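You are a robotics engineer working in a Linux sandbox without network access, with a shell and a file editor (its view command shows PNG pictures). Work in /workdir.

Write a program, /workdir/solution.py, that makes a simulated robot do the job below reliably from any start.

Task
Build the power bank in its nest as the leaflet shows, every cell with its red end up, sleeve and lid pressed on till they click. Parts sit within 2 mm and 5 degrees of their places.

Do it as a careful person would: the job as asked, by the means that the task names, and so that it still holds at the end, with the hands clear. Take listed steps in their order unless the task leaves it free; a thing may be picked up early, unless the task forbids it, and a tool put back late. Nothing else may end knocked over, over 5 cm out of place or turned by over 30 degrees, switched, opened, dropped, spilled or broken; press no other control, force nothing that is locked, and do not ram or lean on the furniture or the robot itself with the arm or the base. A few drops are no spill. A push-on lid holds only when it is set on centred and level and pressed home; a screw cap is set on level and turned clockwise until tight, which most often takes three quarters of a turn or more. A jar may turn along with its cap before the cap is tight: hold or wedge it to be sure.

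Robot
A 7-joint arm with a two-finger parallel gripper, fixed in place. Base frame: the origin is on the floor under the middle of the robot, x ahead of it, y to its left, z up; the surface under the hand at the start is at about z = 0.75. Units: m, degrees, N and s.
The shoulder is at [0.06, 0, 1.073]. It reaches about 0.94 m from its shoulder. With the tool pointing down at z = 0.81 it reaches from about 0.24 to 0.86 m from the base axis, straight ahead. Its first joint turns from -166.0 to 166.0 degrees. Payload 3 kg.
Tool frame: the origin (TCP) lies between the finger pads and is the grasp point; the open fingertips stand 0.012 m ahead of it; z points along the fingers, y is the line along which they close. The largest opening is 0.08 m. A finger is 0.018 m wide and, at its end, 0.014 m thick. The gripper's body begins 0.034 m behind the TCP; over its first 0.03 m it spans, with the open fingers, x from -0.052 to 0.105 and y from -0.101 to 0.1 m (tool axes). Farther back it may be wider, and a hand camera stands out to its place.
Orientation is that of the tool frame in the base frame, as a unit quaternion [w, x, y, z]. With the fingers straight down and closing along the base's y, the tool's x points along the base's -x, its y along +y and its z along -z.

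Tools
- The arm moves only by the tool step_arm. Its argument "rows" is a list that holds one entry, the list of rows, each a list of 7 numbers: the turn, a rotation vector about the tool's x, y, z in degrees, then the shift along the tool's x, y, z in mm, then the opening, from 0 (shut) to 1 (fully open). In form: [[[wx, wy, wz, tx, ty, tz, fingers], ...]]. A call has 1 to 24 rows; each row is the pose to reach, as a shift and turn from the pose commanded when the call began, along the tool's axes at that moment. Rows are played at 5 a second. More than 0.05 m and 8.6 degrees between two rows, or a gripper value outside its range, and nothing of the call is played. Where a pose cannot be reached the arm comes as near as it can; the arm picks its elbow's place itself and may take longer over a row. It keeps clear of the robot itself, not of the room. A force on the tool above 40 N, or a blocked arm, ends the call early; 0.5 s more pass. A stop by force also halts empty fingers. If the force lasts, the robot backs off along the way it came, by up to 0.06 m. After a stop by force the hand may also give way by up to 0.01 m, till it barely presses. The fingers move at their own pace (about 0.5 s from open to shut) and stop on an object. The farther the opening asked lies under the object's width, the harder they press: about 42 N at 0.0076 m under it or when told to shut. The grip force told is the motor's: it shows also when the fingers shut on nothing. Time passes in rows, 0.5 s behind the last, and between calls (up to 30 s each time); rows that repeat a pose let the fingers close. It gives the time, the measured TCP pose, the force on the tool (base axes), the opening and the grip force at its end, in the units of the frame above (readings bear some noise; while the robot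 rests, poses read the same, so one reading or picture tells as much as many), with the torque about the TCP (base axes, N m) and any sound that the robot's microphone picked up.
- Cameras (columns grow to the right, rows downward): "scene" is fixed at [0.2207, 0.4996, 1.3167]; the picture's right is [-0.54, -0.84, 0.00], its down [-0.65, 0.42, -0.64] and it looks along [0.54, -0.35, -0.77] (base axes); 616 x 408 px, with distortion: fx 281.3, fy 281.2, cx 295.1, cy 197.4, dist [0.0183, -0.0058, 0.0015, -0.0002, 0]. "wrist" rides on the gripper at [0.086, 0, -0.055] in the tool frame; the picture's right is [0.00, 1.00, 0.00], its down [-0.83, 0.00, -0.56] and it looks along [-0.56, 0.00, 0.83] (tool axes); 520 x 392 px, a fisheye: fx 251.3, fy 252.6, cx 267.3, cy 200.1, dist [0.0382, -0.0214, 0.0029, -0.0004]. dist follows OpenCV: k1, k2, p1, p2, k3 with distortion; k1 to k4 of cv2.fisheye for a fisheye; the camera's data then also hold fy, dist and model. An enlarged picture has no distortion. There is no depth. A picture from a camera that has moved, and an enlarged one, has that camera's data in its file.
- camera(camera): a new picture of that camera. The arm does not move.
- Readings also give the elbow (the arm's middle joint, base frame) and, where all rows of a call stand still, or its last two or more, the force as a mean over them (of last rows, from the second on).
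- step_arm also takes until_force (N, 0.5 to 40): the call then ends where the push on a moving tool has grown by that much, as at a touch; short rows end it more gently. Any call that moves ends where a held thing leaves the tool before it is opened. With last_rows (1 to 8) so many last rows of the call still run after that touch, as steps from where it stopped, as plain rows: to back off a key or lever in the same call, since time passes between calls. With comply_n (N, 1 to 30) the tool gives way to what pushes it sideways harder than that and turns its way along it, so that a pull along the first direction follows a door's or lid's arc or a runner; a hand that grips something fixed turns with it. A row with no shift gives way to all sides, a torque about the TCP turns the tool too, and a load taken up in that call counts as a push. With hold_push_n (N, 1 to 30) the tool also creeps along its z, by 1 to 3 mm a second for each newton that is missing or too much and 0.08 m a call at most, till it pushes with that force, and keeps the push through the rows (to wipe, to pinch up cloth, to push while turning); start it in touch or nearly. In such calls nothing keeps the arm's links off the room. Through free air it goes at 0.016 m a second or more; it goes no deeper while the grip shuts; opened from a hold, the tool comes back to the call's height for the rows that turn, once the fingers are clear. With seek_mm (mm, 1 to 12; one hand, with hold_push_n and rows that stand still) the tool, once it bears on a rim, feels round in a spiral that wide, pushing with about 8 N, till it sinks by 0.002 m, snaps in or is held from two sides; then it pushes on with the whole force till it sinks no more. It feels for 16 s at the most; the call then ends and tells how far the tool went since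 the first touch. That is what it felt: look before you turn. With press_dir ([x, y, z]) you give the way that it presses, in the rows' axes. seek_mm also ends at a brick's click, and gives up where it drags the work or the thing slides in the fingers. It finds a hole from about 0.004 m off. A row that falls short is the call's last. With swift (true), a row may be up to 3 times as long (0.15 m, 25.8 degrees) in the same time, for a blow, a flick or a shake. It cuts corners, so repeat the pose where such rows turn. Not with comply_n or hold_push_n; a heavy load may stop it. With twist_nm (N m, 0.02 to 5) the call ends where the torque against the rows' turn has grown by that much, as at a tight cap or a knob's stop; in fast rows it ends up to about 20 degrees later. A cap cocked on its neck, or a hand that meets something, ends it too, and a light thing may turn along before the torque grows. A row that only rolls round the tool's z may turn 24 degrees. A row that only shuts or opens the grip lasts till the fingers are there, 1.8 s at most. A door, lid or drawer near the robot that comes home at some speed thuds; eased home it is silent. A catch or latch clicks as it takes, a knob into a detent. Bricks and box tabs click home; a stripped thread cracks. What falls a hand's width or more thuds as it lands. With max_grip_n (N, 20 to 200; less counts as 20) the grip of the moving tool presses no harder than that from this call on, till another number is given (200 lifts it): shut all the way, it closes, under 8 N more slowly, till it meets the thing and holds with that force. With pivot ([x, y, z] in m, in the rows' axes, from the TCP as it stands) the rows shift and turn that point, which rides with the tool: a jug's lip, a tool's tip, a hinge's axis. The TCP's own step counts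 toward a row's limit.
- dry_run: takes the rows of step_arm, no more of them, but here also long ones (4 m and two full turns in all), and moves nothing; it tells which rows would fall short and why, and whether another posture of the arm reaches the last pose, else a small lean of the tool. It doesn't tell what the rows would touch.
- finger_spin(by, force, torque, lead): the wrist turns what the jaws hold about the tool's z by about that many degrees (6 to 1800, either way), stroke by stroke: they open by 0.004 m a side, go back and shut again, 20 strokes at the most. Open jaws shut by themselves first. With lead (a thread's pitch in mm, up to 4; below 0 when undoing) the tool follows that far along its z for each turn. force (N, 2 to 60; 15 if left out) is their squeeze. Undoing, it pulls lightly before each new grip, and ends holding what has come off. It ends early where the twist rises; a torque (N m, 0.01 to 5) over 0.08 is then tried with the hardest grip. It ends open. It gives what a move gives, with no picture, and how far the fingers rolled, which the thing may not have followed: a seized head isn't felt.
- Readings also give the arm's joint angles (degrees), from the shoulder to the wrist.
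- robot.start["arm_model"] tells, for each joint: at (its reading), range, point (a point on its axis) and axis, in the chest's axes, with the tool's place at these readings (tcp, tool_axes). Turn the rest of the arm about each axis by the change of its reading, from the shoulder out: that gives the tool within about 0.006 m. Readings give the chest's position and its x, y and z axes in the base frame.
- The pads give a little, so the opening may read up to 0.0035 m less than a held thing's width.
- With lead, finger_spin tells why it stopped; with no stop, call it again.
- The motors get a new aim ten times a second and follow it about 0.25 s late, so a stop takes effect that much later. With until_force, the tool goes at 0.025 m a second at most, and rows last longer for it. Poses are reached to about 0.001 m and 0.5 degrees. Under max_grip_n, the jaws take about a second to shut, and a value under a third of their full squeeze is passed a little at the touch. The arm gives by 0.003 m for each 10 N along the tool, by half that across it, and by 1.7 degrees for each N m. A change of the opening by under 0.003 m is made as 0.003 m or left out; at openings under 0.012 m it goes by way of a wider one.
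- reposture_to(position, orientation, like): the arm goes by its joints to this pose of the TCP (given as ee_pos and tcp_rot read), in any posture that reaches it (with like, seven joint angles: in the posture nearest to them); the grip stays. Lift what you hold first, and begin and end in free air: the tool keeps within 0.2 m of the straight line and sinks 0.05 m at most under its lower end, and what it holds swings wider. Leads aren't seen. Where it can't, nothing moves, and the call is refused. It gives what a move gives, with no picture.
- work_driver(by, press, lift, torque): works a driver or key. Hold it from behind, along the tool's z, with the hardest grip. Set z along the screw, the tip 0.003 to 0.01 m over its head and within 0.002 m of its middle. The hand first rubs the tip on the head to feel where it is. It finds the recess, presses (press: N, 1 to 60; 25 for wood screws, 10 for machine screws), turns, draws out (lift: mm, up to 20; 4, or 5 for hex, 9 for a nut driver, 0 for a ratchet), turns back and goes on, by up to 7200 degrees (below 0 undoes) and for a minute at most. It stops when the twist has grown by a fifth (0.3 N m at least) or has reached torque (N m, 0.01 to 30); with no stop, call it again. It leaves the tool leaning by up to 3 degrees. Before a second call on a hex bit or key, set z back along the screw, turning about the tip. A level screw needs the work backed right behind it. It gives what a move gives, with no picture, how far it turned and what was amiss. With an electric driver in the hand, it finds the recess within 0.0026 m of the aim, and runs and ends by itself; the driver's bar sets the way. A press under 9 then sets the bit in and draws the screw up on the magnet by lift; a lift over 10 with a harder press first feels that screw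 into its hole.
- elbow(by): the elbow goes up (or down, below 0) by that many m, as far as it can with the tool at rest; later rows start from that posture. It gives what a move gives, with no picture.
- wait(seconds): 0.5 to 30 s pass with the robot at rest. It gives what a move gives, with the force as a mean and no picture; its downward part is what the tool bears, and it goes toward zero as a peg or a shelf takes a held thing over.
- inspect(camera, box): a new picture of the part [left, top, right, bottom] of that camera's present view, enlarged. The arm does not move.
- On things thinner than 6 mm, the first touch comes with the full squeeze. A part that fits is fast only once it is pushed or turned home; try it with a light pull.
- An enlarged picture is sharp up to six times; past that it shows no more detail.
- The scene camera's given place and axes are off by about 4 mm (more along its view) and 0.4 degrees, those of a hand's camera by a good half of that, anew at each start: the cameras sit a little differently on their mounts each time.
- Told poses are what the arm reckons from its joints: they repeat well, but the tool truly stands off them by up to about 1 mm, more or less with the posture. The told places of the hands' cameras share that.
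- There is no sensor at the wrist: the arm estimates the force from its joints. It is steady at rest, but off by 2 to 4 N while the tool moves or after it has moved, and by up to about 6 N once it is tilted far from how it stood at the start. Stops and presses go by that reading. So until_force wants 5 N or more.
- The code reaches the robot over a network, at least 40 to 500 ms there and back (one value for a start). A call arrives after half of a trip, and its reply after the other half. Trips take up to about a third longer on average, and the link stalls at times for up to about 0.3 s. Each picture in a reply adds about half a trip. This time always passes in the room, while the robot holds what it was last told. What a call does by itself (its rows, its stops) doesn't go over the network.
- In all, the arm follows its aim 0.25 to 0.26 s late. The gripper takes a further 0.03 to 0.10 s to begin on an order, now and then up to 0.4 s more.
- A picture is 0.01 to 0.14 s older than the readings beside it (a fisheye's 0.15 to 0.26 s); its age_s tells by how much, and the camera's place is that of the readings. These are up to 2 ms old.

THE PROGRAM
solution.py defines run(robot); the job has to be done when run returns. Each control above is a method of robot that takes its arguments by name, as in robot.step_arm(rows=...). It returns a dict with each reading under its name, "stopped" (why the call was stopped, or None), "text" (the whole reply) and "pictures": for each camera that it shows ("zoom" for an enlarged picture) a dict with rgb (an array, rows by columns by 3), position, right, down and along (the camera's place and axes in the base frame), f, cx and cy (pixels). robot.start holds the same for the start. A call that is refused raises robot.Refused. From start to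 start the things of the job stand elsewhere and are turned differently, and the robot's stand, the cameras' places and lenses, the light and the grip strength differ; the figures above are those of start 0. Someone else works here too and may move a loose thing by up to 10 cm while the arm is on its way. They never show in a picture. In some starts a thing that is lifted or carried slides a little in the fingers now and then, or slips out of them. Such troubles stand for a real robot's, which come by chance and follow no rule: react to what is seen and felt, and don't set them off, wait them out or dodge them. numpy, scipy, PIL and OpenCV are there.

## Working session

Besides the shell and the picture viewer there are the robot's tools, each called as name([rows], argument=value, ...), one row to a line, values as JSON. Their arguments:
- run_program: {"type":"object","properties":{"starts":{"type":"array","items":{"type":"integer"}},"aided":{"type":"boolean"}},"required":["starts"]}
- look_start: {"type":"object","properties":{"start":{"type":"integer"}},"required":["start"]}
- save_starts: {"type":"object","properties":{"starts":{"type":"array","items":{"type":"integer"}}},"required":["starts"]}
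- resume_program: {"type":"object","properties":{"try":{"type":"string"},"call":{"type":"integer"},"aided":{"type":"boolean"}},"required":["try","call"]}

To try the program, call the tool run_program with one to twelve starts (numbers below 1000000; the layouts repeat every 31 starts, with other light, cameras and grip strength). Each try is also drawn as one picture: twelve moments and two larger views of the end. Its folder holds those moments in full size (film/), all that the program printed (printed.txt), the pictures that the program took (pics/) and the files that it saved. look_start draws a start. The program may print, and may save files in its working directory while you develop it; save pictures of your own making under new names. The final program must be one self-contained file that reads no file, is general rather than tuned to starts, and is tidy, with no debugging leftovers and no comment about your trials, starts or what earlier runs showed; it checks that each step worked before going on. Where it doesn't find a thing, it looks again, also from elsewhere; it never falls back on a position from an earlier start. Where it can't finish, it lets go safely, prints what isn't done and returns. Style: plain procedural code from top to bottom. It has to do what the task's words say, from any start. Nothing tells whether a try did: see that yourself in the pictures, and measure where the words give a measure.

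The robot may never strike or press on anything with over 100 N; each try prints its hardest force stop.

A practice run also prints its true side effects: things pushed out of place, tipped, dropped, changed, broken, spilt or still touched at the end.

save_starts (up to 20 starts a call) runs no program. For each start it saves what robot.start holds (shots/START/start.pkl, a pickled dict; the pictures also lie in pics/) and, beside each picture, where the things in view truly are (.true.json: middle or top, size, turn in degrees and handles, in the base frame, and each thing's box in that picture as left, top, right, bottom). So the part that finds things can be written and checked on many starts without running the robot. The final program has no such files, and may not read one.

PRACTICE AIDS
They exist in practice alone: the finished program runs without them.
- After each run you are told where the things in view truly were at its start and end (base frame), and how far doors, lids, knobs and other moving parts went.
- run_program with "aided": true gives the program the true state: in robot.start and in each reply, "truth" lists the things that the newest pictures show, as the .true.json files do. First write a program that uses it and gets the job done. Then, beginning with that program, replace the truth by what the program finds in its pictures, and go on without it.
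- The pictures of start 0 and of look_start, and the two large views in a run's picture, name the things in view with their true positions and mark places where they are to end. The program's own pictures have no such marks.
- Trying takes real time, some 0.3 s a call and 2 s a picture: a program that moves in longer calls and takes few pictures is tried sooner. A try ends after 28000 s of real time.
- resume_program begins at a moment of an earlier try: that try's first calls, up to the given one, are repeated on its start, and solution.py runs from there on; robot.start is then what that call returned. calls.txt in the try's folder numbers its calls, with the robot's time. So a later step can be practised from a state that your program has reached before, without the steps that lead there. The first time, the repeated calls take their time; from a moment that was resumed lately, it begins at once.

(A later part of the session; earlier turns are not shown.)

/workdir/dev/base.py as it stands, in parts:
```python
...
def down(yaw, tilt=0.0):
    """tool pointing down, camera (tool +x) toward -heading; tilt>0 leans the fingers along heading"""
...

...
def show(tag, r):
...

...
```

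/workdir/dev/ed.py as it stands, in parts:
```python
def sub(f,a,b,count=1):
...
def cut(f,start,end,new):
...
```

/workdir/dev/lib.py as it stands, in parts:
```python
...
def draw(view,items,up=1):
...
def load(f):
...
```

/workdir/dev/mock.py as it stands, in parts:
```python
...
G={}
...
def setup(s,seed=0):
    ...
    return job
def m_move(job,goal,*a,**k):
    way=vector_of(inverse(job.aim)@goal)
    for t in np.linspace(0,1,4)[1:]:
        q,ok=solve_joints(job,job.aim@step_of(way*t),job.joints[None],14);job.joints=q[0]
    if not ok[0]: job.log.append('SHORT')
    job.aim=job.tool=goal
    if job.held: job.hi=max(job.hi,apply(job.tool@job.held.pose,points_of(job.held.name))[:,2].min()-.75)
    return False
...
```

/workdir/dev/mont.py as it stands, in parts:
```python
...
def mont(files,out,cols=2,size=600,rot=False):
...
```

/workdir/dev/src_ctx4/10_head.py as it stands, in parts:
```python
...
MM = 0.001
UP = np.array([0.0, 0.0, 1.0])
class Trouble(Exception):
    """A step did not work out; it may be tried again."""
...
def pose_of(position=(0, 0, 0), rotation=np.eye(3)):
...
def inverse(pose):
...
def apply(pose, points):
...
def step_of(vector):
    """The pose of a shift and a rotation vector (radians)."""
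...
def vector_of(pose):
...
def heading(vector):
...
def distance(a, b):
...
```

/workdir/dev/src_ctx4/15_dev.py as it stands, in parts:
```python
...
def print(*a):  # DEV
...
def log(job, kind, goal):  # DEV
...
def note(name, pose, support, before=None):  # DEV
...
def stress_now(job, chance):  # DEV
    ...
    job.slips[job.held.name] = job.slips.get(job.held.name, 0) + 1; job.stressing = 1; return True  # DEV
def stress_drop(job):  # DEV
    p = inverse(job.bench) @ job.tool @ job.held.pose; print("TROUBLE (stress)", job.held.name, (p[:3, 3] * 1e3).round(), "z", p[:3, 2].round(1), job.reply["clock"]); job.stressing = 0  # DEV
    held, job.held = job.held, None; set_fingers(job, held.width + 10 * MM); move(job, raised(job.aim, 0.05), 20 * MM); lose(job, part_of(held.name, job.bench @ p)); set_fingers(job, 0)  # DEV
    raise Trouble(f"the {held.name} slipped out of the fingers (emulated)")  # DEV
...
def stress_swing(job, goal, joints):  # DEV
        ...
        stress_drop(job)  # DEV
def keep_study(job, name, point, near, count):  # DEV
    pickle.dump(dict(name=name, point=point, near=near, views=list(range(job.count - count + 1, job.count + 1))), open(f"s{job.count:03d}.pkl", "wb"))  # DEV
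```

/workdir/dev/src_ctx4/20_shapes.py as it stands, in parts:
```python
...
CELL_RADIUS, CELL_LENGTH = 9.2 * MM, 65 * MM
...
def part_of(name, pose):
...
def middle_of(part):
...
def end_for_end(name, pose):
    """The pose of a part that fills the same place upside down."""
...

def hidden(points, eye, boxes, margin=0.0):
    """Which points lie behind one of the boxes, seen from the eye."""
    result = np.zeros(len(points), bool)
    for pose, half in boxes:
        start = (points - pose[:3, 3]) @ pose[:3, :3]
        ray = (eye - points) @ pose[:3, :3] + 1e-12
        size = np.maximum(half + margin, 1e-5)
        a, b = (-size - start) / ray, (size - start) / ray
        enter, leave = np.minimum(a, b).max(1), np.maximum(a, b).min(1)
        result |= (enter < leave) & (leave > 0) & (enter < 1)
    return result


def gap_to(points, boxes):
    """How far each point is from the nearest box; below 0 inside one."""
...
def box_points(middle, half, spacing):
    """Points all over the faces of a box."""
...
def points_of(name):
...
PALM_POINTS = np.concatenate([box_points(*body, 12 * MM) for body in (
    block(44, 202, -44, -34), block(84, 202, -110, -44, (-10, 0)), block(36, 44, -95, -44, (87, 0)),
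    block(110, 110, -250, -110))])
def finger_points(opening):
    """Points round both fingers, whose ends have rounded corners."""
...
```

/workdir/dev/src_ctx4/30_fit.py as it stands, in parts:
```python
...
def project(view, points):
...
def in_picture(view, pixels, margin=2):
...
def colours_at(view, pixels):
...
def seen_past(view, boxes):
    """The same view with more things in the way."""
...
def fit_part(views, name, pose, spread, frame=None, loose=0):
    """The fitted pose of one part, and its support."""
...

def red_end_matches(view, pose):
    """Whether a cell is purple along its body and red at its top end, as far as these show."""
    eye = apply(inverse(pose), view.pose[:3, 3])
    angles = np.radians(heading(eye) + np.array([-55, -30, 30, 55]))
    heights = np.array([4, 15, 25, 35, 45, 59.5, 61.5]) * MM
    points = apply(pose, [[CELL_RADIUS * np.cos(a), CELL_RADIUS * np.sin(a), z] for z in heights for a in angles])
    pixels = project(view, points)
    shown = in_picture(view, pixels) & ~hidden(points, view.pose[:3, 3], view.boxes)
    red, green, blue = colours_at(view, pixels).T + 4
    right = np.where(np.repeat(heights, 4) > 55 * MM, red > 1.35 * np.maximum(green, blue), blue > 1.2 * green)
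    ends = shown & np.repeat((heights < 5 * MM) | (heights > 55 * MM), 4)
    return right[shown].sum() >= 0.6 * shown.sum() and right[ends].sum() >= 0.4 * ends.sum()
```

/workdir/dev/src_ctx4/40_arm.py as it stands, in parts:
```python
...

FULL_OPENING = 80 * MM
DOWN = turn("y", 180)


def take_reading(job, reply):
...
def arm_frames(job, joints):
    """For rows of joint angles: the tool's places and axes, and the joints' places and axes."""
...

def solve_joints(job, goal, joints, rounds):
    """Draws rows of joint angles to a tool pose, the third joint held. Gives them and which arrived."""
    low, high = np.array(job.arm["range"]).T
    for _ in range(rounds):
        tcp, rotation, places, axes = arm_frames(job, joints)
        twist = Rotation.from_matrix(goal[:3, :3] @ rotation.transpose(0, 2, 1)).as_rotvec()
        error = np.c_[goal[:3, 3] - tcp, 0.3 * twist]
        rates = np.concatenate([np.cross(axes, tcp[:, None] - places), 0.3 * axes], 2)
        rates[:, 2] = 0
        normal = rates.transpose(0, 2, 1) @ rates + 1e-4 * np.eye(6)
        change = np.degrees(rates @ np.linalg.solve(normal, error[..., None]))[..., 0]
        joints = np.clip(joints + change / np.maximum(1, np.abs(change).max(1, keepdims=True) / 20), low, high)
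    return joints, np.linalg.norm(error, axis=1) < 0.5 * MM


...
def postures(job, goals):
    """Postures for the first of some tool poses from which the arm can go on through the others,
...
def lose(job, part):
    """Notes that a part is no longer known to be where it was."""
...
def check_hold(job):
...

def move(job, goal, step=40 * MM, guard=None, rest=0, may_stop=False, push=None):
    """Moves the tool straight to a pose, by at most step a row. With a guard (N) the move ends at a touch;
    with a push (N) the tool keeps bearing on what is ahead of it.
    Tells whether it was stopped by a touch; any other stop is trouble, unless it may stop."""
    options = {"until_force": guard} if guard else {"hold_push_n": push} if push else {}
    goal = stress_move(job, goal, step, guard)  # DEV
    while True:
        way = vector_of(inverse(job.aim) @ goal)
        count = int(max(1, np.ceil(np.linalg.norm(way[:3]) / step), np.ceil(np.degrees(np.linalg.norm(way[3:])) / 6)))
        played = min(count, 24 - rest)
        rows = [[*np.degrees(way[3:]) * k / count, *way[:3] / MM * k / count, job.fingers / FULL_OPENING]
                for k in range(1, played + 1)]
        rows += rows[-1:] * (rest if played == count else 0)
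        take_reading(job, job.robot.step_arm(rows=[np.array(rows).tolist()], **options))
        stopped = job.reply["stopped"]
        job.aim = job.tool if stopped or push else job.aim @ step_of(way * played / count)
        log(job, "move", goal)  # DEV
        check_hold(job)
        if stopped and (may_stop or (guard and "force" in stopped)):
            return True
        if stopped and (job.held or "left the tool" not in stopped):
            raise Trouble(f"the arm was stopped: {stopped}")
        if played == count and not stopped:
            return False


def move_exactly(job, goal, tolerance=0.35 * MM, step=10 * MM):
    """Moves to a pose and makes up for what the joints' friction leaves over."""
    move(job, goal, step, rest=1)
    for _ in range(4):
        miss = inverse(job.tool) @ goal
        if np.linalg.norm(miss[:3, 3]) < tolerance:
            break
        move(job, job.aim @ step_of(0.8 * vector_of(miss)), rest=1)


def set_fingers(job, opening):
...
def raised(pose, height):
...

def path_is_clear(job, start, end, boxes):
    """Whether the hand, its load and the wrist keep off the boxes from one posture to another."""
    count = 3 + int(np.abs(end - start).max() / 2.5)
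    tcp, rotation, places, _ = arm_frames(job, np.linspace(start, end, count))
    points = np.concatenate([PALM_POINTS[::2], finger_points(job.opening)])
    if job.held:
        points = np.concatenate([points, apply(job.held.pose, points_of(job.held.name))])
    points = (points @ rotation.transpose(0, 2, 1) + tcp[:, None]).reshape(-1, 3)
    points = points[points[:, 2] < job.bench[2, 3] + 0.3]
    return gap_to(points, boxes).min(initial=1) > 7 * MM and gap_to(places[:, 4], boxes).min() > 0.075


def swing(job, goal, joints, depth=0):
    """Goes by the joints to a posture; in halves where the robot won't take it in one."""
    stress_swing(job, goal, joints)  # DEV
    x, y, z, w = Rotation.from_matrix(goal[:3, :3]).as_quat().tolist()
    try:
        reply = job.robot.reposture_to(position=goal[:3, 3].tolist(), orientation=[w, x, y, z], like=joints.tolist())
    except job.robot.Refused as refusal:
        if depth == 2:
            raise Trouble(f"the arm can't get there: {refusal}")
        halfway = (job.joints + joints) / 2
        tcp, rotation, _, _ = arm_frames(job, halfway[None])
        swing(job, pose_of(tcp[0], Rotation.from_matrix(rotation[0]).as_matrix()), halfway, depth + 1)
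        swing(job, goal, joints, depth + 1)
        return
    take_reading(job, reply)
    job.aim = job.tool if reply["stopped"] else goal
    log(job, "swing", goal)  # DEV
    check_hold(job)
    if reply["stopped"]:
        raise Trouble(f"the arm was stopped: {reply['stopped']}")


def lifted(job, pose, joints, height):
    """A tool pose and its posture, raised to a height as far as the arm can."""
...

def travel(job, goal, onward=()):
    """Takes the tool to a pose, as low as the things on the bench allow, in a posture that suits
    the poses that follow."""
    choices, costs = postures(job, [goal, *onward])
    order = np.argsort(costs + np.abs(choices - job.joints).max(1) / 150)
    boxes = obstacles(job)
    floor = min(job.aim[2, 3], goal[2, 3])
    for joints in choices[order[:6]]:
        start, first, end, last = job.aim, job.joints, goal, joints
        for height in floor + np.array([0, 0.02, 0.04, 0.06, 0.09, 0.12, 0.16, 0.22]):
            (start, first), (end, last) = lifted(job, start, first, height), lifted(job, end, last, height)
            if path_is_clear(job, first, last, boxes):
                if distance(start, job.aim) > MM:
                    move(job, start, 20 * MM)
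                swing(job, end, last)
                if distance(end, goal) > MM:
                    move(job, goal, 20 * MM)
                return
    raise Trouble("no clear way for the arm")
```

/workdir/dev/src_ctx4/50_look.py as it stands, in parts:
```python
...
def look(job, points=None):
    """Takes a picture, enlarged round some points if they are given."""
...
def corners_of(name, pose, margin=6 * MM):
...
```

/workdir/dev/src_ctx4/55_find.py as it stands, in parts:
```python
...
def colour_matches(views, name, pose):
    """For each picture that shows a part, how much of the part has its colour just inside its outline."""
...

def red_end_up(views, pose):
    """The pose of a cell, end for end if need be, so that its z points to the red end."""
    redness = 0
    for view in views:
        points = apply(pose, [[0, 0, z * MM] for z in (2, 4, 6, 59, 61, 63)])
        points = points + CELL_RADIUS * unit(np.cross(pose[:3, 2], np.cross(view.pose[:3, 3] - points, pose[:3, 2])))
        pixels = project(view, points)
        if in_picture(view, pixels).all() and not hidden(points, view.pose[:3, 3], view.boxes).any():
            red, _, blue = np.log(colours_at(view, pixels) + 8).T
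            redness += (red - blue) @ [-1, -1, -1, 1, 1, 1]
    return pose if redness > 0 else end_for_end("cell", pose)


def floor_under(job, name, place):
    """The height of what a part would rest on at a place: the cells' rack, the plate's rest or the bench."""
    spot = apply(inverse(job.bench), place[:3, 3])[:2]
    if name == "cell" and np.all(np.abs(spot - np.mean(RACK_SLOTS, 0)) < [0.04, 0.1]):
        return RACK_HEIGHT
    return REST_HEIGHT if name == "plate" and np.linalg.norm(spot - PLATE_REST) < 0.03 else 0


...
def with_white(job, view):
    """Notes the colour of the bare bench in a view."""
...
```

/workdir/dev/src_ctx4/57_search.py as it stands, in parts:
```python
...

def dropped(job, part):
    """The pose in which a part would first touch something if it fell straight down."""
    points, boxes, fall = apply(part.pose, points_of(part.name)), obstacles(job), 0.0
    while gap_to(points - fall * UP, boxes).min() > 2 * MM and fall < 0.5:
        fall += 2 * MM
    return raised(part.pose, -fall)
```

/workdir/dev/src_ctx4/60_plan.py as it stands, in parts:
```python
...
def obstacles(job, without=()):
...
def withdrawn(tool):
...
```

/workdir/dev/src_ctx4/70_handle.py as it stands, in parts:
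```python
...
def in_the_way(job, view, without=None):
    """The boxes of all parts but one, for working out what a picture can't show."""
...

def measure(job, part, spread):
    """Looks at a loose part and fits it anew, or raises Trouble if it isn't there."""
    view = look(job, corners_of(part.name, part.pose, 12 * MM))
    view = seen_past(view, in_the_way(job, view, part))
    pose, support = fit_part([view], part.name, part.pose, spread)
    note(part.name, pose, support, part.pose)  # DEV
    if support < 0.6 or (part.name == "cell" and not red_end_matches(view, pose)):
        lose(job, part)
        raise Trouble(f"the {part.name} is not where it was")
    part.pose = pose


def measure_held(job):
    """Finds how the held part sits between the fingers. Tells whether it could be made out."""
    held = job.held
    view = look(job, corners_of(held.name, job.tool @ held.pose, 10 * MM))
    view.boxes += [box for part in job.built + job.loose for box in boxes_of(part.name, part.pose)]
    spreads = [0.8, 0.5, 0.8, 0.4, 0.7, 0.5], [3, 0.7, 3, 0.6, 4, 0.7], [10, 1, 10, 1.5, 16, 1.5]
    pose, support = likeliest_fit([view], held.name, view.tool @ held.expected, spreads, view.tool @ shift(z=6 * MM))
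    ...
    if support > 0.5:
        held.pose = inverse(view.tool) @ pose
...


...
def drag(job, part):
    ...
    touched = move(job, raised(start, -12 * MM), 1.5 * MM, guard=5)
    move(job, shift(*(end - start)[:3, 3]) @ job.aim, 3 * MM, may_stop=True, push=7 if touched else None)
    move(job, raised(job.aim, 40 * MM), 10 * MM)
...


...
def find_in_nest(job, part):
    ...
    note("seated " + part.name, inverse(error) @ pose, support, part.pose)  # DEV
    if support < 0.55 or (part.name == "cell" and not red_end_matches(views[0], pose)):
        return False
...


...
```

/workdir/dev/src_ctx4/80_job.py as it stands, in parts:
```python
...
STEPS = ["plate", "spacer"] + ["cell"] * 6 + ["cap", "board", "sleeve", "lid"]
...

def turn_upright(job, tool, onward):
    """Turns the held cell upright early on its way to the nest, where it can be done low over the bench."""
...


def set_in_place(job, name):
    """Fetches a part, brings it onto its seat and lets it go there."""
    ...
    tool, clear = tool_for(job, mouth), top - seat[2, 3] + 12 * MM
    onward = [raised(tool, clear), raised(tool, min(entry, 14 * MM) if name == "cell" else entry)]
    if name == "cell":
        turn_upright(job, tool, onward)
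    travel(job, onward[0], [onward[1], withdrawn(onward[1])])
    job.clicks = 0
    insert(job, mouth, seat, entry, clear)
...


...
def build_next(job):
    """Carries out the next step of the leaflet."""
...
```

```bash
cd /workdir/dev; cat > e1.py <<'E'
from ed import *
# ---- rise over boxes
sub('20_shapes.py','''def hidden(points, eye, boxes, margin=0.0):
    """Which points lie behind one of the boxes, seen from the eye."""
    result = np.zeros(len(points), bool)
    for pose, half in boxes:
        start = (points - pose[:3, 3]) @ pose[:3, :3]
        ray = (eye - points) @ pose[:3, :3] + 1e-12
        size = np.maximum(half + margin, 1e-5)
        a, b = (-size - start) / ray, (size - start) / ray
        enter, leave = np.minimum(a, b).max(1), np.maximum(a, b).min(1)
        result |= (enter < leave) & (leave > 0) & (enter < 1)
    return result
''','''def crossings(points, rays, boxes, margin):
    """For each box, grown by a margin: how many rays from each point its line enters and leaves the box."""
    for pose, half in boxes:
        start, ray = (points - pose[:3, 3]) @ pose[:3, :3], rays @ pose[:3, :3] + 1e-12
        size = np.maximum(half + margin, 1e-5)
        a, b = (-size - start) / ray, (size - start) / ray
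        yield np.minimum(a, b).max(1), np.maximum(a, b).min(1)


def hidden(points, eye, boxes, margin=0.0):
    """Which points lie behind one of the boxes, seen from the eye."""
    result = np.zeros(len(points), bool)
    for enter, leave in crossings(points, eye - points, boxes, margin):
        result |= (enter < leave) & (leave > 0) & (enter < 1)
    return result


def rise_over(points, boxes, margin=0.0):
    """How far each point would have to rise to be over all the boxes; below 0 where it could sink."""
    rise = np.full(len(points), -1.0)
    for enter, leave in crossings(points, UP, boxes, margin):
        rise = np.where(enter < leave, np.maximum(rise, leave), rise)
    return rise
''')
sub('40_arm.py','''def solve_joints(job, goal, joints, rounds):
    """Draws rows of joint angles to a tool pose, the third joint held. Gives them and which arrived."""''',
'''def tool_poses(job, joints):
    tcp, rotation, _, _ = arm_frames(job, joints)
    return np.array([pose_of(*frame) for frame in zip(tcp, Rotation.from_matrix(rotation).as_matrix())])


def solve_joints(job, goal, joints, rounds):
    """Draws rows of joint angles to a tool pose, or each to its own, the third joint held.
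    Gives them and which arrived."""''')
sub('40_arm.py','Rotation.from_matrix(goal[:3, :3] @ rotation.transpose','Rotation.from_matrix(goal[..., :3, :3] @ rotation.transpose')
sub('40_arm.py','np.c_[goal[:3, 3] - tcp, 0.3 * twist]','np.c_[goal[..., :3, 3] - tcp, 0.3 * twist]')
cut('40_arm.py','def move(job','def move_exactly','''def poses_between(start, goal, step):
    way = vector_of(inverse(start) @ goal)
    count = int(max(1, np.ceil(np.linalg.norm(way[:3]) / step), np.ceil(np.degrees(np.linalg.norm(way[3:])) / 6)))
    return [start @ step_of(way * k / count) for k in range(1, count + 1)]


def move(job, goal, step=40 * MM, guard=None, rest=0, may_stop=False, push=None, via=()):
    """Moves the tool straight to a pose, or via others, by at most step a row. With a guard (N) the move ends
    at a touch; with a push (N) the tool keeps bearing on what is ahead of it.
    Tells whether it was stopped by a touch; any other stop is trouble, unless it may stop."""
    options = {"until_force": guard} if guard else {"hold_push_n": push} if push else {}
    ends = [job.aim, *via, goal]
    poses = [pose for start, end in zip(ends, ends[1:]) for pose in poses_between(start, end, step)] + [goal] * rest
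    while poses:
        played, poses = poses[:24], poses[24:]
        ways = [vector_of(inverse(job.aim) @ pose) for pose in played]
        rows = np.array([[*np.degrees(way[3:]), *way[:3] / MM, job.fingers / FULL_OPENING] for way in ways])
        rows = stress_rows(job, rows, len(via))  # DEV
        take_reading(job, job.robot.step_arm(rows=[rows.tolist()], **options))
        stopped = job.reply["stopped"]
        job.aim = job.tool if stopped or push else played[-1]
        job.aim = job.aim if stopped or push else played[len(rows) - 1]  # DEV
        log(job, "carry" if len(via) else "move", goal); stress_drop(job)  # DEV
        check_hold(job)
        if stopped and (may_stop or (guard and "force" in stopped)):
            return True
        if stopped and (job.held or "left the tool" not in stopped):
            raise Trouble(f"the arm was stopped: {stopped}")
        if stopped:
            poses = poses_between(job.aim, goal, step) + [goal] * rest
    return False


''')
cut('40_arm.py','def path_is_clear','def swing','''def moved_points(job, poses, joints):
    """For each of some tool poses and postures: points on the hand, on its load and under the wrist."""
    points = np.concatenate([PALM_POINTS[::2], finger_points(job.opening)])
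    if job.held:
        points = np.concatenate([points, apply(job.held.pose, points_of(job.held.name))])
    wrist = arm_frames(job, joints)[2][:, 4, None] + box_points(np.zeros(3), np.full(3, 0.062), 0.03)
    return np.concatenate([np.array([apply(pose, points) for pose in poses]), wrist], 1)


def path_is_clear(job, start, end, boxes):
    """Whether the hand and the wrist keep off the boxes from one posture to another."""
    joints = np.linspace(start, end, 3 + int(np.abs(end - start).max() / 2.5))
    points = moved_points(job, tool_poses(job, joints), joints).reshape(-1, 3)
    return gap_to(points[points[:, 2] < job.bench[2, 3] + 0.3], boxes).min(initial=1) > 7 * MM


''')
sub('40_arm.py','''    stress_swing(job, goal, joints)  # DEV
''','')
sub('40_arm.py','''        tcp, rotation, _, _ = arm_frames(job, halfway[None])
        swing(job, pose_of(tcp[0], Rotation.from_matrix(rotation[0]).as_matrix()), halfway, depth + 1)
''','''        swing(job, tool_poses(job, halfway[None])[0], halfway, depth + 1)
''')
cut('40_arm.py','def travel(job',None,'''def swing_clear(job, goal, joints, boxes):
    """Swings the empty hand to a pose, as low as the things on the bench allow. Tells whether it could."""
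    start, first, end, last = job.aim, job.joints, goal, joints
    for height in min(start[2, 3], end[2, 3]) + np.array([0, 0.02, 0.04, 0.06, 0.09, 0.12, 0.16, 0.22]):
        (start, first), (end, last) = lifted(job, start, first, height), lifted(job, end, last, height)
        if path_is_clear(job, first, last, boxes):
            if distance(start, job.aim) > MM:
                move(job, start, 20 * MM)
            swing(job, end, last)
            if distance(end, goal) > MM:
                move(job, goal, 20 * MM)
            return True
    return False


def low_way(job, goal, end, boxes, straightness):
    """Tool poses and postures on the way to a goal that keep the load just over the things on the bench,
    or None. The joints turn evenly, but for what it takes to straighten the way and to keep it low."""
    count = 3 + int(max(np.abs(end - job.joints).max() / 4, distance(job.aim, goal) / CARRYING_STEP))
    joints = np.linspace(job.joints, end, count)
    poses = tool_poses(job, joints)
    poses[:, :3, 3] += straightness * (np.linspace(job.aim[:3, 3], goal[:3, 3], count) - poses[:, :3, 3])
    points = moved_points(job, poses, solve_joints(job, poses, joints, 12)[0])
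    rises = rise_over(points.reshape(-1, 3), boxes, 14 * MM).reshape(count, -1).max(1)
    rises[[0, -1]] = rises[[0, -1]].clip(0)
    apart = np.abs(np.arange(count)[:, None] - np.arange(count))
    poses[:, 2, 3] += np.max(rises - 7 * MM * (apart - 1).clip(0), 1)
    joints, reached = solve_joints(job, poses, joints, 15)
    return (poses, joints) if reached.all() and np.abs(np.diff(joints, axis=0)).max() < 12 else None


def carry(job, goal, end, boxes):
    """Carries the load to a pose, slowly and low over the bench. Tells whether it could."""
    way = low_way(job, goal, end, boxes, 1) or low_way(job, goal, end, boxes, 0.5) or low_way(job, goal, end, boxes, 0)
    if way:
        for stretch in np.array_split(np.arange(len(way[0])), 1 + len(way[0]) // 20):
            poses, joints = way[0][stretch], way[1][stretch[-1]]
            move(job, poses[-1], CARRYING_STEP + 2 * MM, via=poses[:-1])
            if np.abs(job.joints - joints).max() > 10:
                swing(job, poses[-1], joints)
        if distance(job.aim, goal) > MM:
            move(job, goal, 8 * MM)
    return bool(way)


def travel(job, goal, onward=()):
    """Takes the tool to a pose, in a posture that suits the poses that follow."""
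    choices, costs = postures(job, [goal, *onward])
    order = np.argsort(costs + np.abs(choices - job.joints).max(1) / 150)
    boxes = obstacles(job)
    if not any((carry if job.held else swing_clear)(job, goal, joints, boxes) for joints in choices[order[:6]]):
        raise Trouble("no clear way for the arm")


''')
sub('40_arm.py','FULL_OPENING = 80 * MM\n','FULL_OPENING = 80 * MM\nCARRYING_STEP = 11 * MM\n')
cut('80_job.py','def turn_upright','def set_in_place','')
sub('80_job.py','''    onward = [raised(tool, clear), raised(tool, min(entry, 14 * MM) if name == "cell" else entry)]
    if name == "cell":
        turn_upright(job, tool, onward)
    travel(job, onward[0], [onward[1], withdrawn(onward[1])])
''','''    lowest = raised(tool, min(entry, 14 * MM) if name == "cell" else entry)
    travel(job, raised(tool, clear), [lowest, withdrawn(lowest)])
''')
cut('57_search.py','def dropped',None,'''def dropped(job, part):
    """The pose in which a part would first touch something if it fell straight down."""
    return raised(part.pose, np.clip(rise_over(apply(part.pose, points_of(part.name)), obstacles(job)).max(), -0.3, 0))


''')
cut('15_dev.py','def stress_drop','def keep_study','''def stress_rows(job, rows, carrying):  # DEV
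    if job.held and np.linalg.norm(rows[-1, 3:6]) > 4 and len(rows) > 3 and stress_now(job, 0.22 if carrying else 0.04):  # DEV
        k = job.rng.integers(0, len(rows) - 2); rows = rows[:k + 3].copy(); rows[k:, 6] = min(1, (job.held.width + 10 * MM) / FULL_OPENING)  # DEV
    return rows  # DEV
def stress_drop(job):  # DEV
    if not getattr(job, "stressing", 0): return  # DEV
    p = inverse(job.bench) @ job.tool @ job.held.pose; print("TROUBLE (stress)", job.held.name, (p[:3, 3] * 1e3).round(), "z", p[:3, 2].round(1), job.reply["clock"]); job.stressing = 0  # DEV
    held, job.held = job.held, None; job.fingers = min(FULL_OPENING, held.width + 10 * MM); move(job, raised(job.aim, 0.05), 20 * MM); lose(job, part_of(held.name, job.bench @ p)); set_fingers(job, 0)  # DEV
    raise Trouble(f"the {held.name} slipped out of the fingers (emulated)")  # DEV
''')
E
python3 e1.py
python3 - <<'E'
s=open('/workdir/dev/mock.py').read()
s=s.replace('''def m_move(job,goal,*a,**k):
    way=''','''def m_move(job,goal,*a,via=(),**k):
    for p in via: m_move(job,p)
    way=''').replace("np.linspace(0,1,4)[1:]","np.linspace(0,1,4 if distance(job.aim,goal)>.02 else 2)[1:]")
open('/workdir/dev/mock.py','w').write(s)
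E
cat > t13.py <<'E'
import mock,sys
from mock import *
np.set_printoptions(precision=2,suppress=True,linewidth=200)
lw=G['low_way']
def low(job,goal,end,boxes,s):
    t=time.time();w=lw(job,goal,end,boxes,s)
    if w:
        P=w[0]@job.held.pose;pts=np.array([apply(inverse(job.bench)@p,points_of(job.held.name)) for p in P]);k=np.linspace(0,len(P)-1,8).astype(int)
        print(job.held.name,s,len(P),f'{time.time()-t:.1f}s',job.joints.round().astype(int)[[2,4,5,6]],end.round().astype(int)[[2,4,5,6]],'xmin',int(pts[...,0].min()*1e3),'z',(pts[k,:,2].min(1)*1e3).round().astype(int),'j6min',int(w[1][:,5].min()))
    else: print('  none',s)
    return w
G['low_way']=low
for a in sys.argv[1:]:
    job=setup(int(a))
    for n in STEPS: build_next(job)
E
python3 t13.py 1 0
```

```text
board 1 38 0.3s [   0  -24   43 -122] [  0 -21  73 -45] xmin 30 z [29 17 16 34 34 30 14 30] j6min 43
plate 1 18 0.1s [  0   0  57 -54] [  0   0  45 -66] xmin -48 z [41 33 26 26 32 34 34 34] j6min 45
spacer 1 21 0.2s [ 0  0 64  6] [  0   0  45 -67] xmin -23 z [30 23 20 26 32 32 32 32] j6min 45
cell 1 42 0.4s [-30  32  37 102] [  0   0  31 -57] xmin -188 z [35 36 36 36 36 35 35 35] j6min 30
cell 1 41 0.4s [   0 -116   28  -33] [   0   38   89 -129] xmin -188 z [35 34 40 21 26 46 45 47] j6min 28
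cell 1 4 0.0s [  0   0  34 -55] [  0   0  33 -54] xmin -188 z [35 35 35 34 34 34 34 35] j6min 32
cell 1 40 0.4s [   0 -110   29  -37] [   0   38   88 -129] xmin -188 z [35 31 37 28 20 25 60 94] j6min 28
cell 1 4 0.0s [  0   0  37 -53] [  0   0  35 -52] xmin -188 z [35 35 35 34 34 34 34 35] j6min 35
cell 1 38 0.3s [   0 -104   30  -40] [   0   39   92 -125] xmin -188 z [35 30 34 22 65 88 91 94] j6min 29
cell 1 4 0.0s [  0   0  39 -50] [  0   0  38 -49] xmin -188 z [35 35 35 34 34 34 34 35] j6min 37
cell 1 37 0.3s [  0 -99  31 -44] [   0   39   88 -128] xmin -188 z [35 27 29 17 19 50 84 94] j6min 30
cell 1 42 0.3s [  0   0  42 -48] [-30  32  40 108] xmin -188 z [35 31 33 33 18 18 18 35] j6min 39
cell 1 41 0.4s [   0 -104   30  -40] [   0   48   71 -118] xmin -188 z [35 20 18 30 66 88 92 93] j6min 29
cell 1 47 0.4s [ 0  0 46 44] [   0    0   44 -135] xmin -188 z [35 18 18 18 18 18 18 35] j6min 42
cell 1 34 0.3s [  0 -88  33 -52] [   0   40   87 -126] xmin -188 z [35 24 19 15 19 32 75 94] j6min 32
cap 1 18 0.2s [  0   0  39 -76] [  0   0  50 -66] xmin -26 z [30 30 45 76 90 93 93 93] j6min 38
board 1 29 0.3s [  0   0  46 -60] [  0   0  51 -66] xmin -18 z [30 18 16 18 55 92 96 96] j6min 42
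sleeve 1 23 0.4s [   0    0   31 -113] [  0   0  46 -29] xmin -167 z [30 20 20 19 14 14 14 30] j6min 30
sleeve 1 47 0.7s [  0 106  22  50] [   0   48   68 -128] xmin -41 z [30 15 20 15 14 15 16 30] j6min 22
sleeve 1 31 0.5s [   0    0   46 -180] [  0   0  57 -66] xmin -34 z [ 30  19  44  82 111 111 111 111] j6min 45
lid 1 28 0.3s [  0   0  31 -95] [  0   0  52 -66] xmin -87 z [ 30  24  17  38  77 106 112 112] j6min 30
plate 1 18 0.1s [  0   0  55 -49] [  0   0  42 -61] xmin -48 z [41 33 26 26 32 34 34 34] j6min 41
spacer 1 44 0.4s [  0  15  29 -27] [   0    0   78 -180] xmin -6 z [30 15 32 32 26 60 31 30] j6min 28
spacer 1 28 0.2s [  0   0  35 -90] [  0   0  43 -61] xmin -23 z [30 46 67 67 67 66 45 32] j6min 34
cell 1 4 0.0s [  0   0  31 -51] [  0   0  30 -50] xmin -188 z [35 35 35 34 34 34 34 35] j6min 29
cell 1 40 0.3s [   0 -107   32  -34] [   0   41   80 -131] xmin -188 z [35 34 32 23 38 46 45 47] j6min 31
cell 1 4 0.0s [  0   0  33 -49] [  0   0  32 -48] xmin -188 z [35 35 35 34 34 34 34 35] j6min 32
cell 1 36 0.3s [   0 -102   33  -38] [   0   32   97 -138] xmin -188 z [35 29 45 37 20 40 70 94] j6min 32
cell 1 4 0.0s [  0   0  36 -46] [  0   0  35 -45] xmin -188 z [35 35 35 34 34 34 34 35] j6min 34
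cell 1 37 0.3s [  0 -96  33 -42] [   0   41   83 -127] xmin -188 z [35 27 26 21 58 85 92 94] j6min 33
cell 1 36 0.3s [  0 -12  58 -35] [-15  45  27  98] xmin -188 z [35 33 35 34 30 26 18 35] j6min 27
cell 1 35 0.3s [  0 -96  33 -42] [   0   33   98 -136] xmin -188 z [35 26 40 33 39 75 88 94] j6min 33
cell 1 43 0.4s [  0   0  42 -42] [  30  -32   46 -203] xmin -188 z [35 36 36 36 36 36 35 35] j6min 42
cell 1 34 0.3s [  0 -86  36 -50] [   0   42   82 -125] xmin -188 z [35 26 18 19 40 79 90 94] j6min 35
cell 1 43 0.4s [  0   0  46 -40] [  30  -32   49 -202] xmin -188 z [35 18 18 18 18 18 18 35] j6min 45
cell 1 33 0.3s [  0 -81  37 -54] [   0   43   79 -127] xmin -188 z [35 22 19 15 20 38 83 94] j6min 37
cap 1 20 0.2s [   0    0   42 -134] [   0    0   47 -151] xmin -23 z [30 29 47 77 90 93 93 93] j6min 41
board 1 41 0.4s [   0   -8   58 -130] [ 0  5 62 25] xmin -18 z [30 39 37 82 95 95 96 96] j6min 56
sleeve 1 37 0.6s [  0   0  32 -10] [   0    0   39 -150] xmin -104 z [30 14 14 14 14 14 14 30] j6min 30
sleeve 1 38 0.6s [   0 -112   23  -43] [   0   32   89 -141] xmin -37 z [53 65 65 50 16 14 16 30] j6min 22
sleeve 1 19 0.3s [  0   0  41 -30] [  0   0  54 -61] xmin -27 z [ 30  33  67  90 109 113 113 113] j6min 41
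lid 1 27 0.3s [  30  -32   21 -141] [  0   0  49 -61] xmin -202 z [ 30  24  22  55  85 105 112 112] j6min 20
```

```bash
cd /workdir; cat runs/*/moves.txt | grep -o "\] [a-z].*" | grep -v "^\] \(err\|open\|F\)" | sed 's/[0-9]\+/N/g' | cut -c1-90 | sort | uniq -c | sort -rn | head; grep -rh -i "short\|cannot be reached\|reach" runs/*/printed.txt | cut -c1-260 | sort | uniq | head -8; cat runs/*/moves.txt | sed 's/.* q \[[^]]*\]//' | sed 's/[0-9]\+/N/g' | sort | uniq -c | sort -rn | head
```

```text
out of reach, approached as far as the arm can: row 7 (row 7: the arm would meet the robot's body; short by 0.0 m and 5.0 degrees)
   7688   
    232  stopped in row N: the force on the tool changed by as much as was aske 
     34  stopped in row N: the force on the tool changed by as much as was ask 
     15   {'heard': 'snap'}
      4  stopped in row N: the held thing left the tool; the commanded pose is  
      3  the held thing left the tool; the commanded pose is now the measured o 
      2   {'heard': 'thud'}
      1  the held thing left the tool; the commanded pose is now the measured o {'heard': 'thud'}
      1   {'heard': 'thud, thud, thud, thud'}
```

```bash
cd /workdir/dev; cat > e2.py <<'E'
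from ed import *
sub('40_arm.py','''        if stopped and (may_stop or (guard and "force" in stopped)):''','''        if stopped and any(reason in stopped for reason in ["force"] * bool(guard) + list(may_stop)):''')
sub('40_arm.py','may_stop=False, push=None, via=()):','may_stop=(), push=None, via=()):')
sub('40_arm.py','''Tells whether it was stopped by a touch; any other stop is trouble, unless it may stop."""''','''Tells whether it was stopped; but for that touch a stop is trouble, unless may_stop names its reason."""''')
sub('40_arm.py','''            move(job, poses[-1], CARRYING_STEP + 2 * MM, via=poses[:-1])
            if np.abs(job.joints - joints).max() > 10:''','''            short = move(job, poses[-1], CARRYING_STEP + 2 * MM, may_stop=["out of reach"], via=poses[:-1])
            if short or np.abs(job.joints - joints).max() > 10:''')
sub('40_arm.py','CARRYING_STEP = 11 * MM\n','CARRYING_STEP = 11 * MM\nANY_REASON = [""]\n')
sub('40_arm.py','rises - 7 * MM * (apart','rises - CARRYING_STEP * (apart')
for f in ('70_handle.py','80_job.py'): sub(f,'may_stop=True','may_stop=ANY_REASON',9)

# ---- the red end
cut('30_fit.py','def red_end_matches',None,'''def along_cell(view, pose, heights):
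    """The colours of a cell's side at some heights (mm), four at each, and which of them show."""
    eye = apply(inverse(pose), view.pose[:3, 3])
    angles = np.radians(heading(eye) + np.array([-50, -25, 25, 50]))
    points = apply(pose, [[CELL_RADIUS * np.cos(a), CELL_RADIUS * np.sin(a), z * MM] for z in heights for a in angles])
    pixels = project(view, points)
    return colours_at(view, pixels) + 6, in_picture(view, pixels) & ~hidden(points, view.pose[:3, 3], view.boxes)


def cell_match(view, pose):
    """How far a cell is purple along its body and red at its top end, where these show; from 0 to 1."""
    heights = np.array([4, 15, 25, 35, 45, 59.5, 61.5])
    colours, shown = along_cell(view, pose, heights)
    (red, green, blue), heights = colours.T, np.repeat(heights, 4)
    right = np.where(heights > 55, red > 1.35 * np.maximum(green, blue), blue > 1.2 * green)
    ends = shown & ((heights < 5) | (heights > 55))
    return min((right[shown].sum() + 1) / (shown.sum() + 1), 1.5 * (right[ends].sum() + 0.5) / (ends.sum() + 0.5))


def red_end_up(views, pose):
    """The pose of a cell, end for end if need be, so that its z points to the red end."""
    redness = 0
    for view in views:
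        colours, shown = along_cell(view, pose, [3, 5, 60, 62])
        red, _, blue = np.log(colours / view.white).T
        redness += ((red - blue - 0.15) * shown) @ np.repeat([-1, 1], 8)
    return pose if redness > 0 else end_for_end("cell", pose)


''')
cut('55_find.py','def red_end_up','def floor_under','')
sub('70_handle.py','not red_end_matches(views[0], pose)','cell_match(views[0], pose) < 0.6')
cut('70_handle.py','def measure(job','def measure_held','''def measure(job, part, spread):
    """Looks at a loose part and fits it anew, by its edges and its colour; raises Trouble if it isn't there."""
    view = with_white(job, look(job, corners_of(part.name, part.pose, 12 * MM)))
    view = seen_past(view, in_the_way(job, view, part))
    fits = []
    for allowed in ([1.5, 1.5, 0.5, 0, 0, 1.5], spread):
        pose, support = fit_part([view], part.name, part.pose, allowed)
        match = cell_match(view, pose) if part.name == "cell" else colour_matches([view], part.name, pose)[0] + 0.4
        note(part.name, pose, support, part.pose); print("   match", round(match, 2))  # DEV
        if support > 0.45 and match > 0.6:
            fits.append((support * min(match, 1)**2, pose))
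    if not fits:
        lose(job, part)
        raise Trouble(f"the {part.name} is not where it was")
    part.pose = max(fits, key=lambda fit: fit[0])[1]


''')
E
python3 e2.py
cat > t23.py <<'E'
# replays every `measure` of some runs
from lib import *
import lib,re
out=[]
for R in sorted(glob.glob('/workdir/runs/'+sys.argv[1]+'*')):
    L=open(R+'/log.txt').read()
    for m in re.finditer(r'view (\d+) t=\S+\n  fit (plate|spacer|cell|cap|board|sleeve|lid) (\[.*?\]) d (\[.*?\]) .* s (\S+)\n',L):
        n,name=int(m.group(1)),m.group(2);v,st=load(f'{R}/v{n:03d}.pkl')
        logged=np.array(eval(m.group(3)))
        part=min((p for p in st.loose if p.name==name),key=lambda p:np.linalg.norm(p.pose[:3,3]-logged))
        v=with_white(st,v);v=seen_past(v,in_the_way(st,v,part));s=f'{R[14:]} {n} {name}';best=[]
        ts=[t for t in st.truth if t['name'].endswith(name) and (name!='cell' or 'battery' in t['name'])]
        for al in ([1.5,1.5,.5,0,0,1.5],[10,10,.5,0,0,8]):
            pose,sup=fit_part([v],name,part.pose,al)
            match=cell_match(v,pose) if name=='cell' else colour_matches([v],name,pose)[0]+.4
            e=min((np.linalg.norm((np.array(t['centre'])-middle_of(part_of(name,pose)))[:2]) for t in ts),default=9)*1e3
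            s+=f' | s {sup:.2f} m {match:.2f} err {e:.1f}';best.append((sup*min(match,1)**2*(sup>.45)*(match>.6),e,sup,match))
        b=max(best)
        out.append((name,*b))
        if b[0]<.6 or b[1]>2: print(s,flush=True)
for name in set(o[0] for o in out):
    a=np.array([o[1:] for o in out if o[0]==name]);print(name,len(a),'support',np.percentile(a[:,2],[0,10,50]),'match',np.percentile(a[:,3],[0,10,50]),'err',np.percentile(a[:,1],[50,90]))
E
python3 t23.py 012
```

```text
012_start103 23 spacer | s 0.50 m 1.34 err 4.9 | s 0.51 m 1.14 err 1.7
012_start121 121 sleeve | s 0.88 m 0.75 err 0.6 | s 0.88 m 0.75 err 0.6
012_start96 31 spacer | s 0.93 m 1.39 err 2.1 | s 0.93 m 1.39 err 2.1
012_start96 81 cell | s 0.66 m 0.26 err 10.6 | s 0.68 m 0.35 err 9.6
012_start96 88 cell | s 0.87 m 0.70 err 1.2 | s 0.83 m 0.70 err 1.2
012_start98 13 cap | s 0.73 m 1.40 err 4.1 | s 0.74 m 1.40 err 4.1
cap 7 support [0.738 0.88  0.989] match [1.345 1.347 1.4  ] err [0.783 2.366]
board 7 support [0.926 0.937 0.989] match [1.162 1.166 1.277] err [0.821 1.242]
plate 11 support [0.971 0.974 0.983] match [1.215 1.399 1.4  ] err [0.763 1.118]
sleeve 12 support [0.807 0.838 0.947] match [0.748 0.959 1.306] err [0.675 1.101]
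cell 111 support [0.658 0.897 0.963] match [0.261 0.931 1.   ] err [0.689 1.307]
spacer 15 support [0.507 0.895 0.956] match [1.145 1.155 1.257] err [0.794 1.624]
lid 7 support [0.931 0.936 0.964] match [1.358 1.382 1.4  ] err [0.861 1.191]
```

```bash
cd /workdir/dev; cat > t24.py <<'E'
from lib import *
ims=[]
for R,n,name in (('012_start103',23,'spacer'),('012_start98',13,'cap'),('012_start96',31,'spacer')):
    v,st=load(f'/workdir/runs/{R}/v{n:03d}.pkl');part=next(p for p in st.loose if p.name==name)
    v=seen_past(v,in_the_way(st,v,part))
    pose,s=fit_part([v],name,part.pose,[10,10,.5,0,0,8]);print(s,middle_of(part_of(name,pose)).round(4).tolist(),[t for t in st.truth if t['name'].endswith(name)])
    ims+=[draw(v,[]),draw(v,[(name,pose)])]
mont(ims,'/workdir/pics/a.png',2,700)
E
python3 t24.py; grep -n -A12 "view 13 " ../runs/012_start98/log.txt | cut -c1-150
```

```text
0.5069716621963483 [0.6997, 0.596, 0.7604] [{'name': 'cell spacer', 'centre': [0.701, 0.597, 0.76], 'size': [0.069, 0.047, 0.02], 'yaw': -45.0, 'tilt': 0, 'foot_top_z': [0.75, 0.77]}]
0.7380850080792841 [0.881, 0.3244, 0.755] [{'name': 'contact cap', 'centre': [0.885, 0.325, 0.756], 'size': [0.069, 0.047, 0.012], 'yaw': 99.0, 'tilt': 0, 'foot_top_z': [0.75, 0.762]}]
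0.9314909411453399 [0.7595, 0.44, 0.7611] [{'name': 'cell spacer', 'centre': [0.759, 0.442, 0.76], 'size': [0.069, 0.047, 0.02], 'yaw': 77.0, 'tilt': 0, 'foot_top_z': [0.75, 0.77]}]
49:  view 13 t=106.2
50-  fit cap [0.881, 0.3244, 0.7503] d [-0.   0.1  0.2] [0.  0.  0.1] s 0.74
51-  view 14 t=125.7
52-  fit held cap [0.0064, -0.0, 0.0216] d [3.1 0.1 1.5] [ 0.  -0.1  0. ] s 0.99
53-early lid 9.7
54-  view 15 t=151.1
55-  fit lid [0.884, 0.223, 0.7501] d [ 1.6 -1.1  0.2] [0.  0.  0.4] s 0.96
56-  view 16 t=169.9
57-  fit held lid [-0.0079, -0.0002, 0.0124] d [-0.   0.4 -0.1] [ 0.  -0.1 -0.1] s 1.00
58-move plate True 0.4 0.0 47 [0.    0.    0.021]
59-  view 17 t=185.7
60-  fit plate [0.74, 0.3999, 0.7608] d [ 0.4 -0.6 -0.1] [ 0.   0.  -0.2] s 1.00
61-  view 18 t=200.0
```

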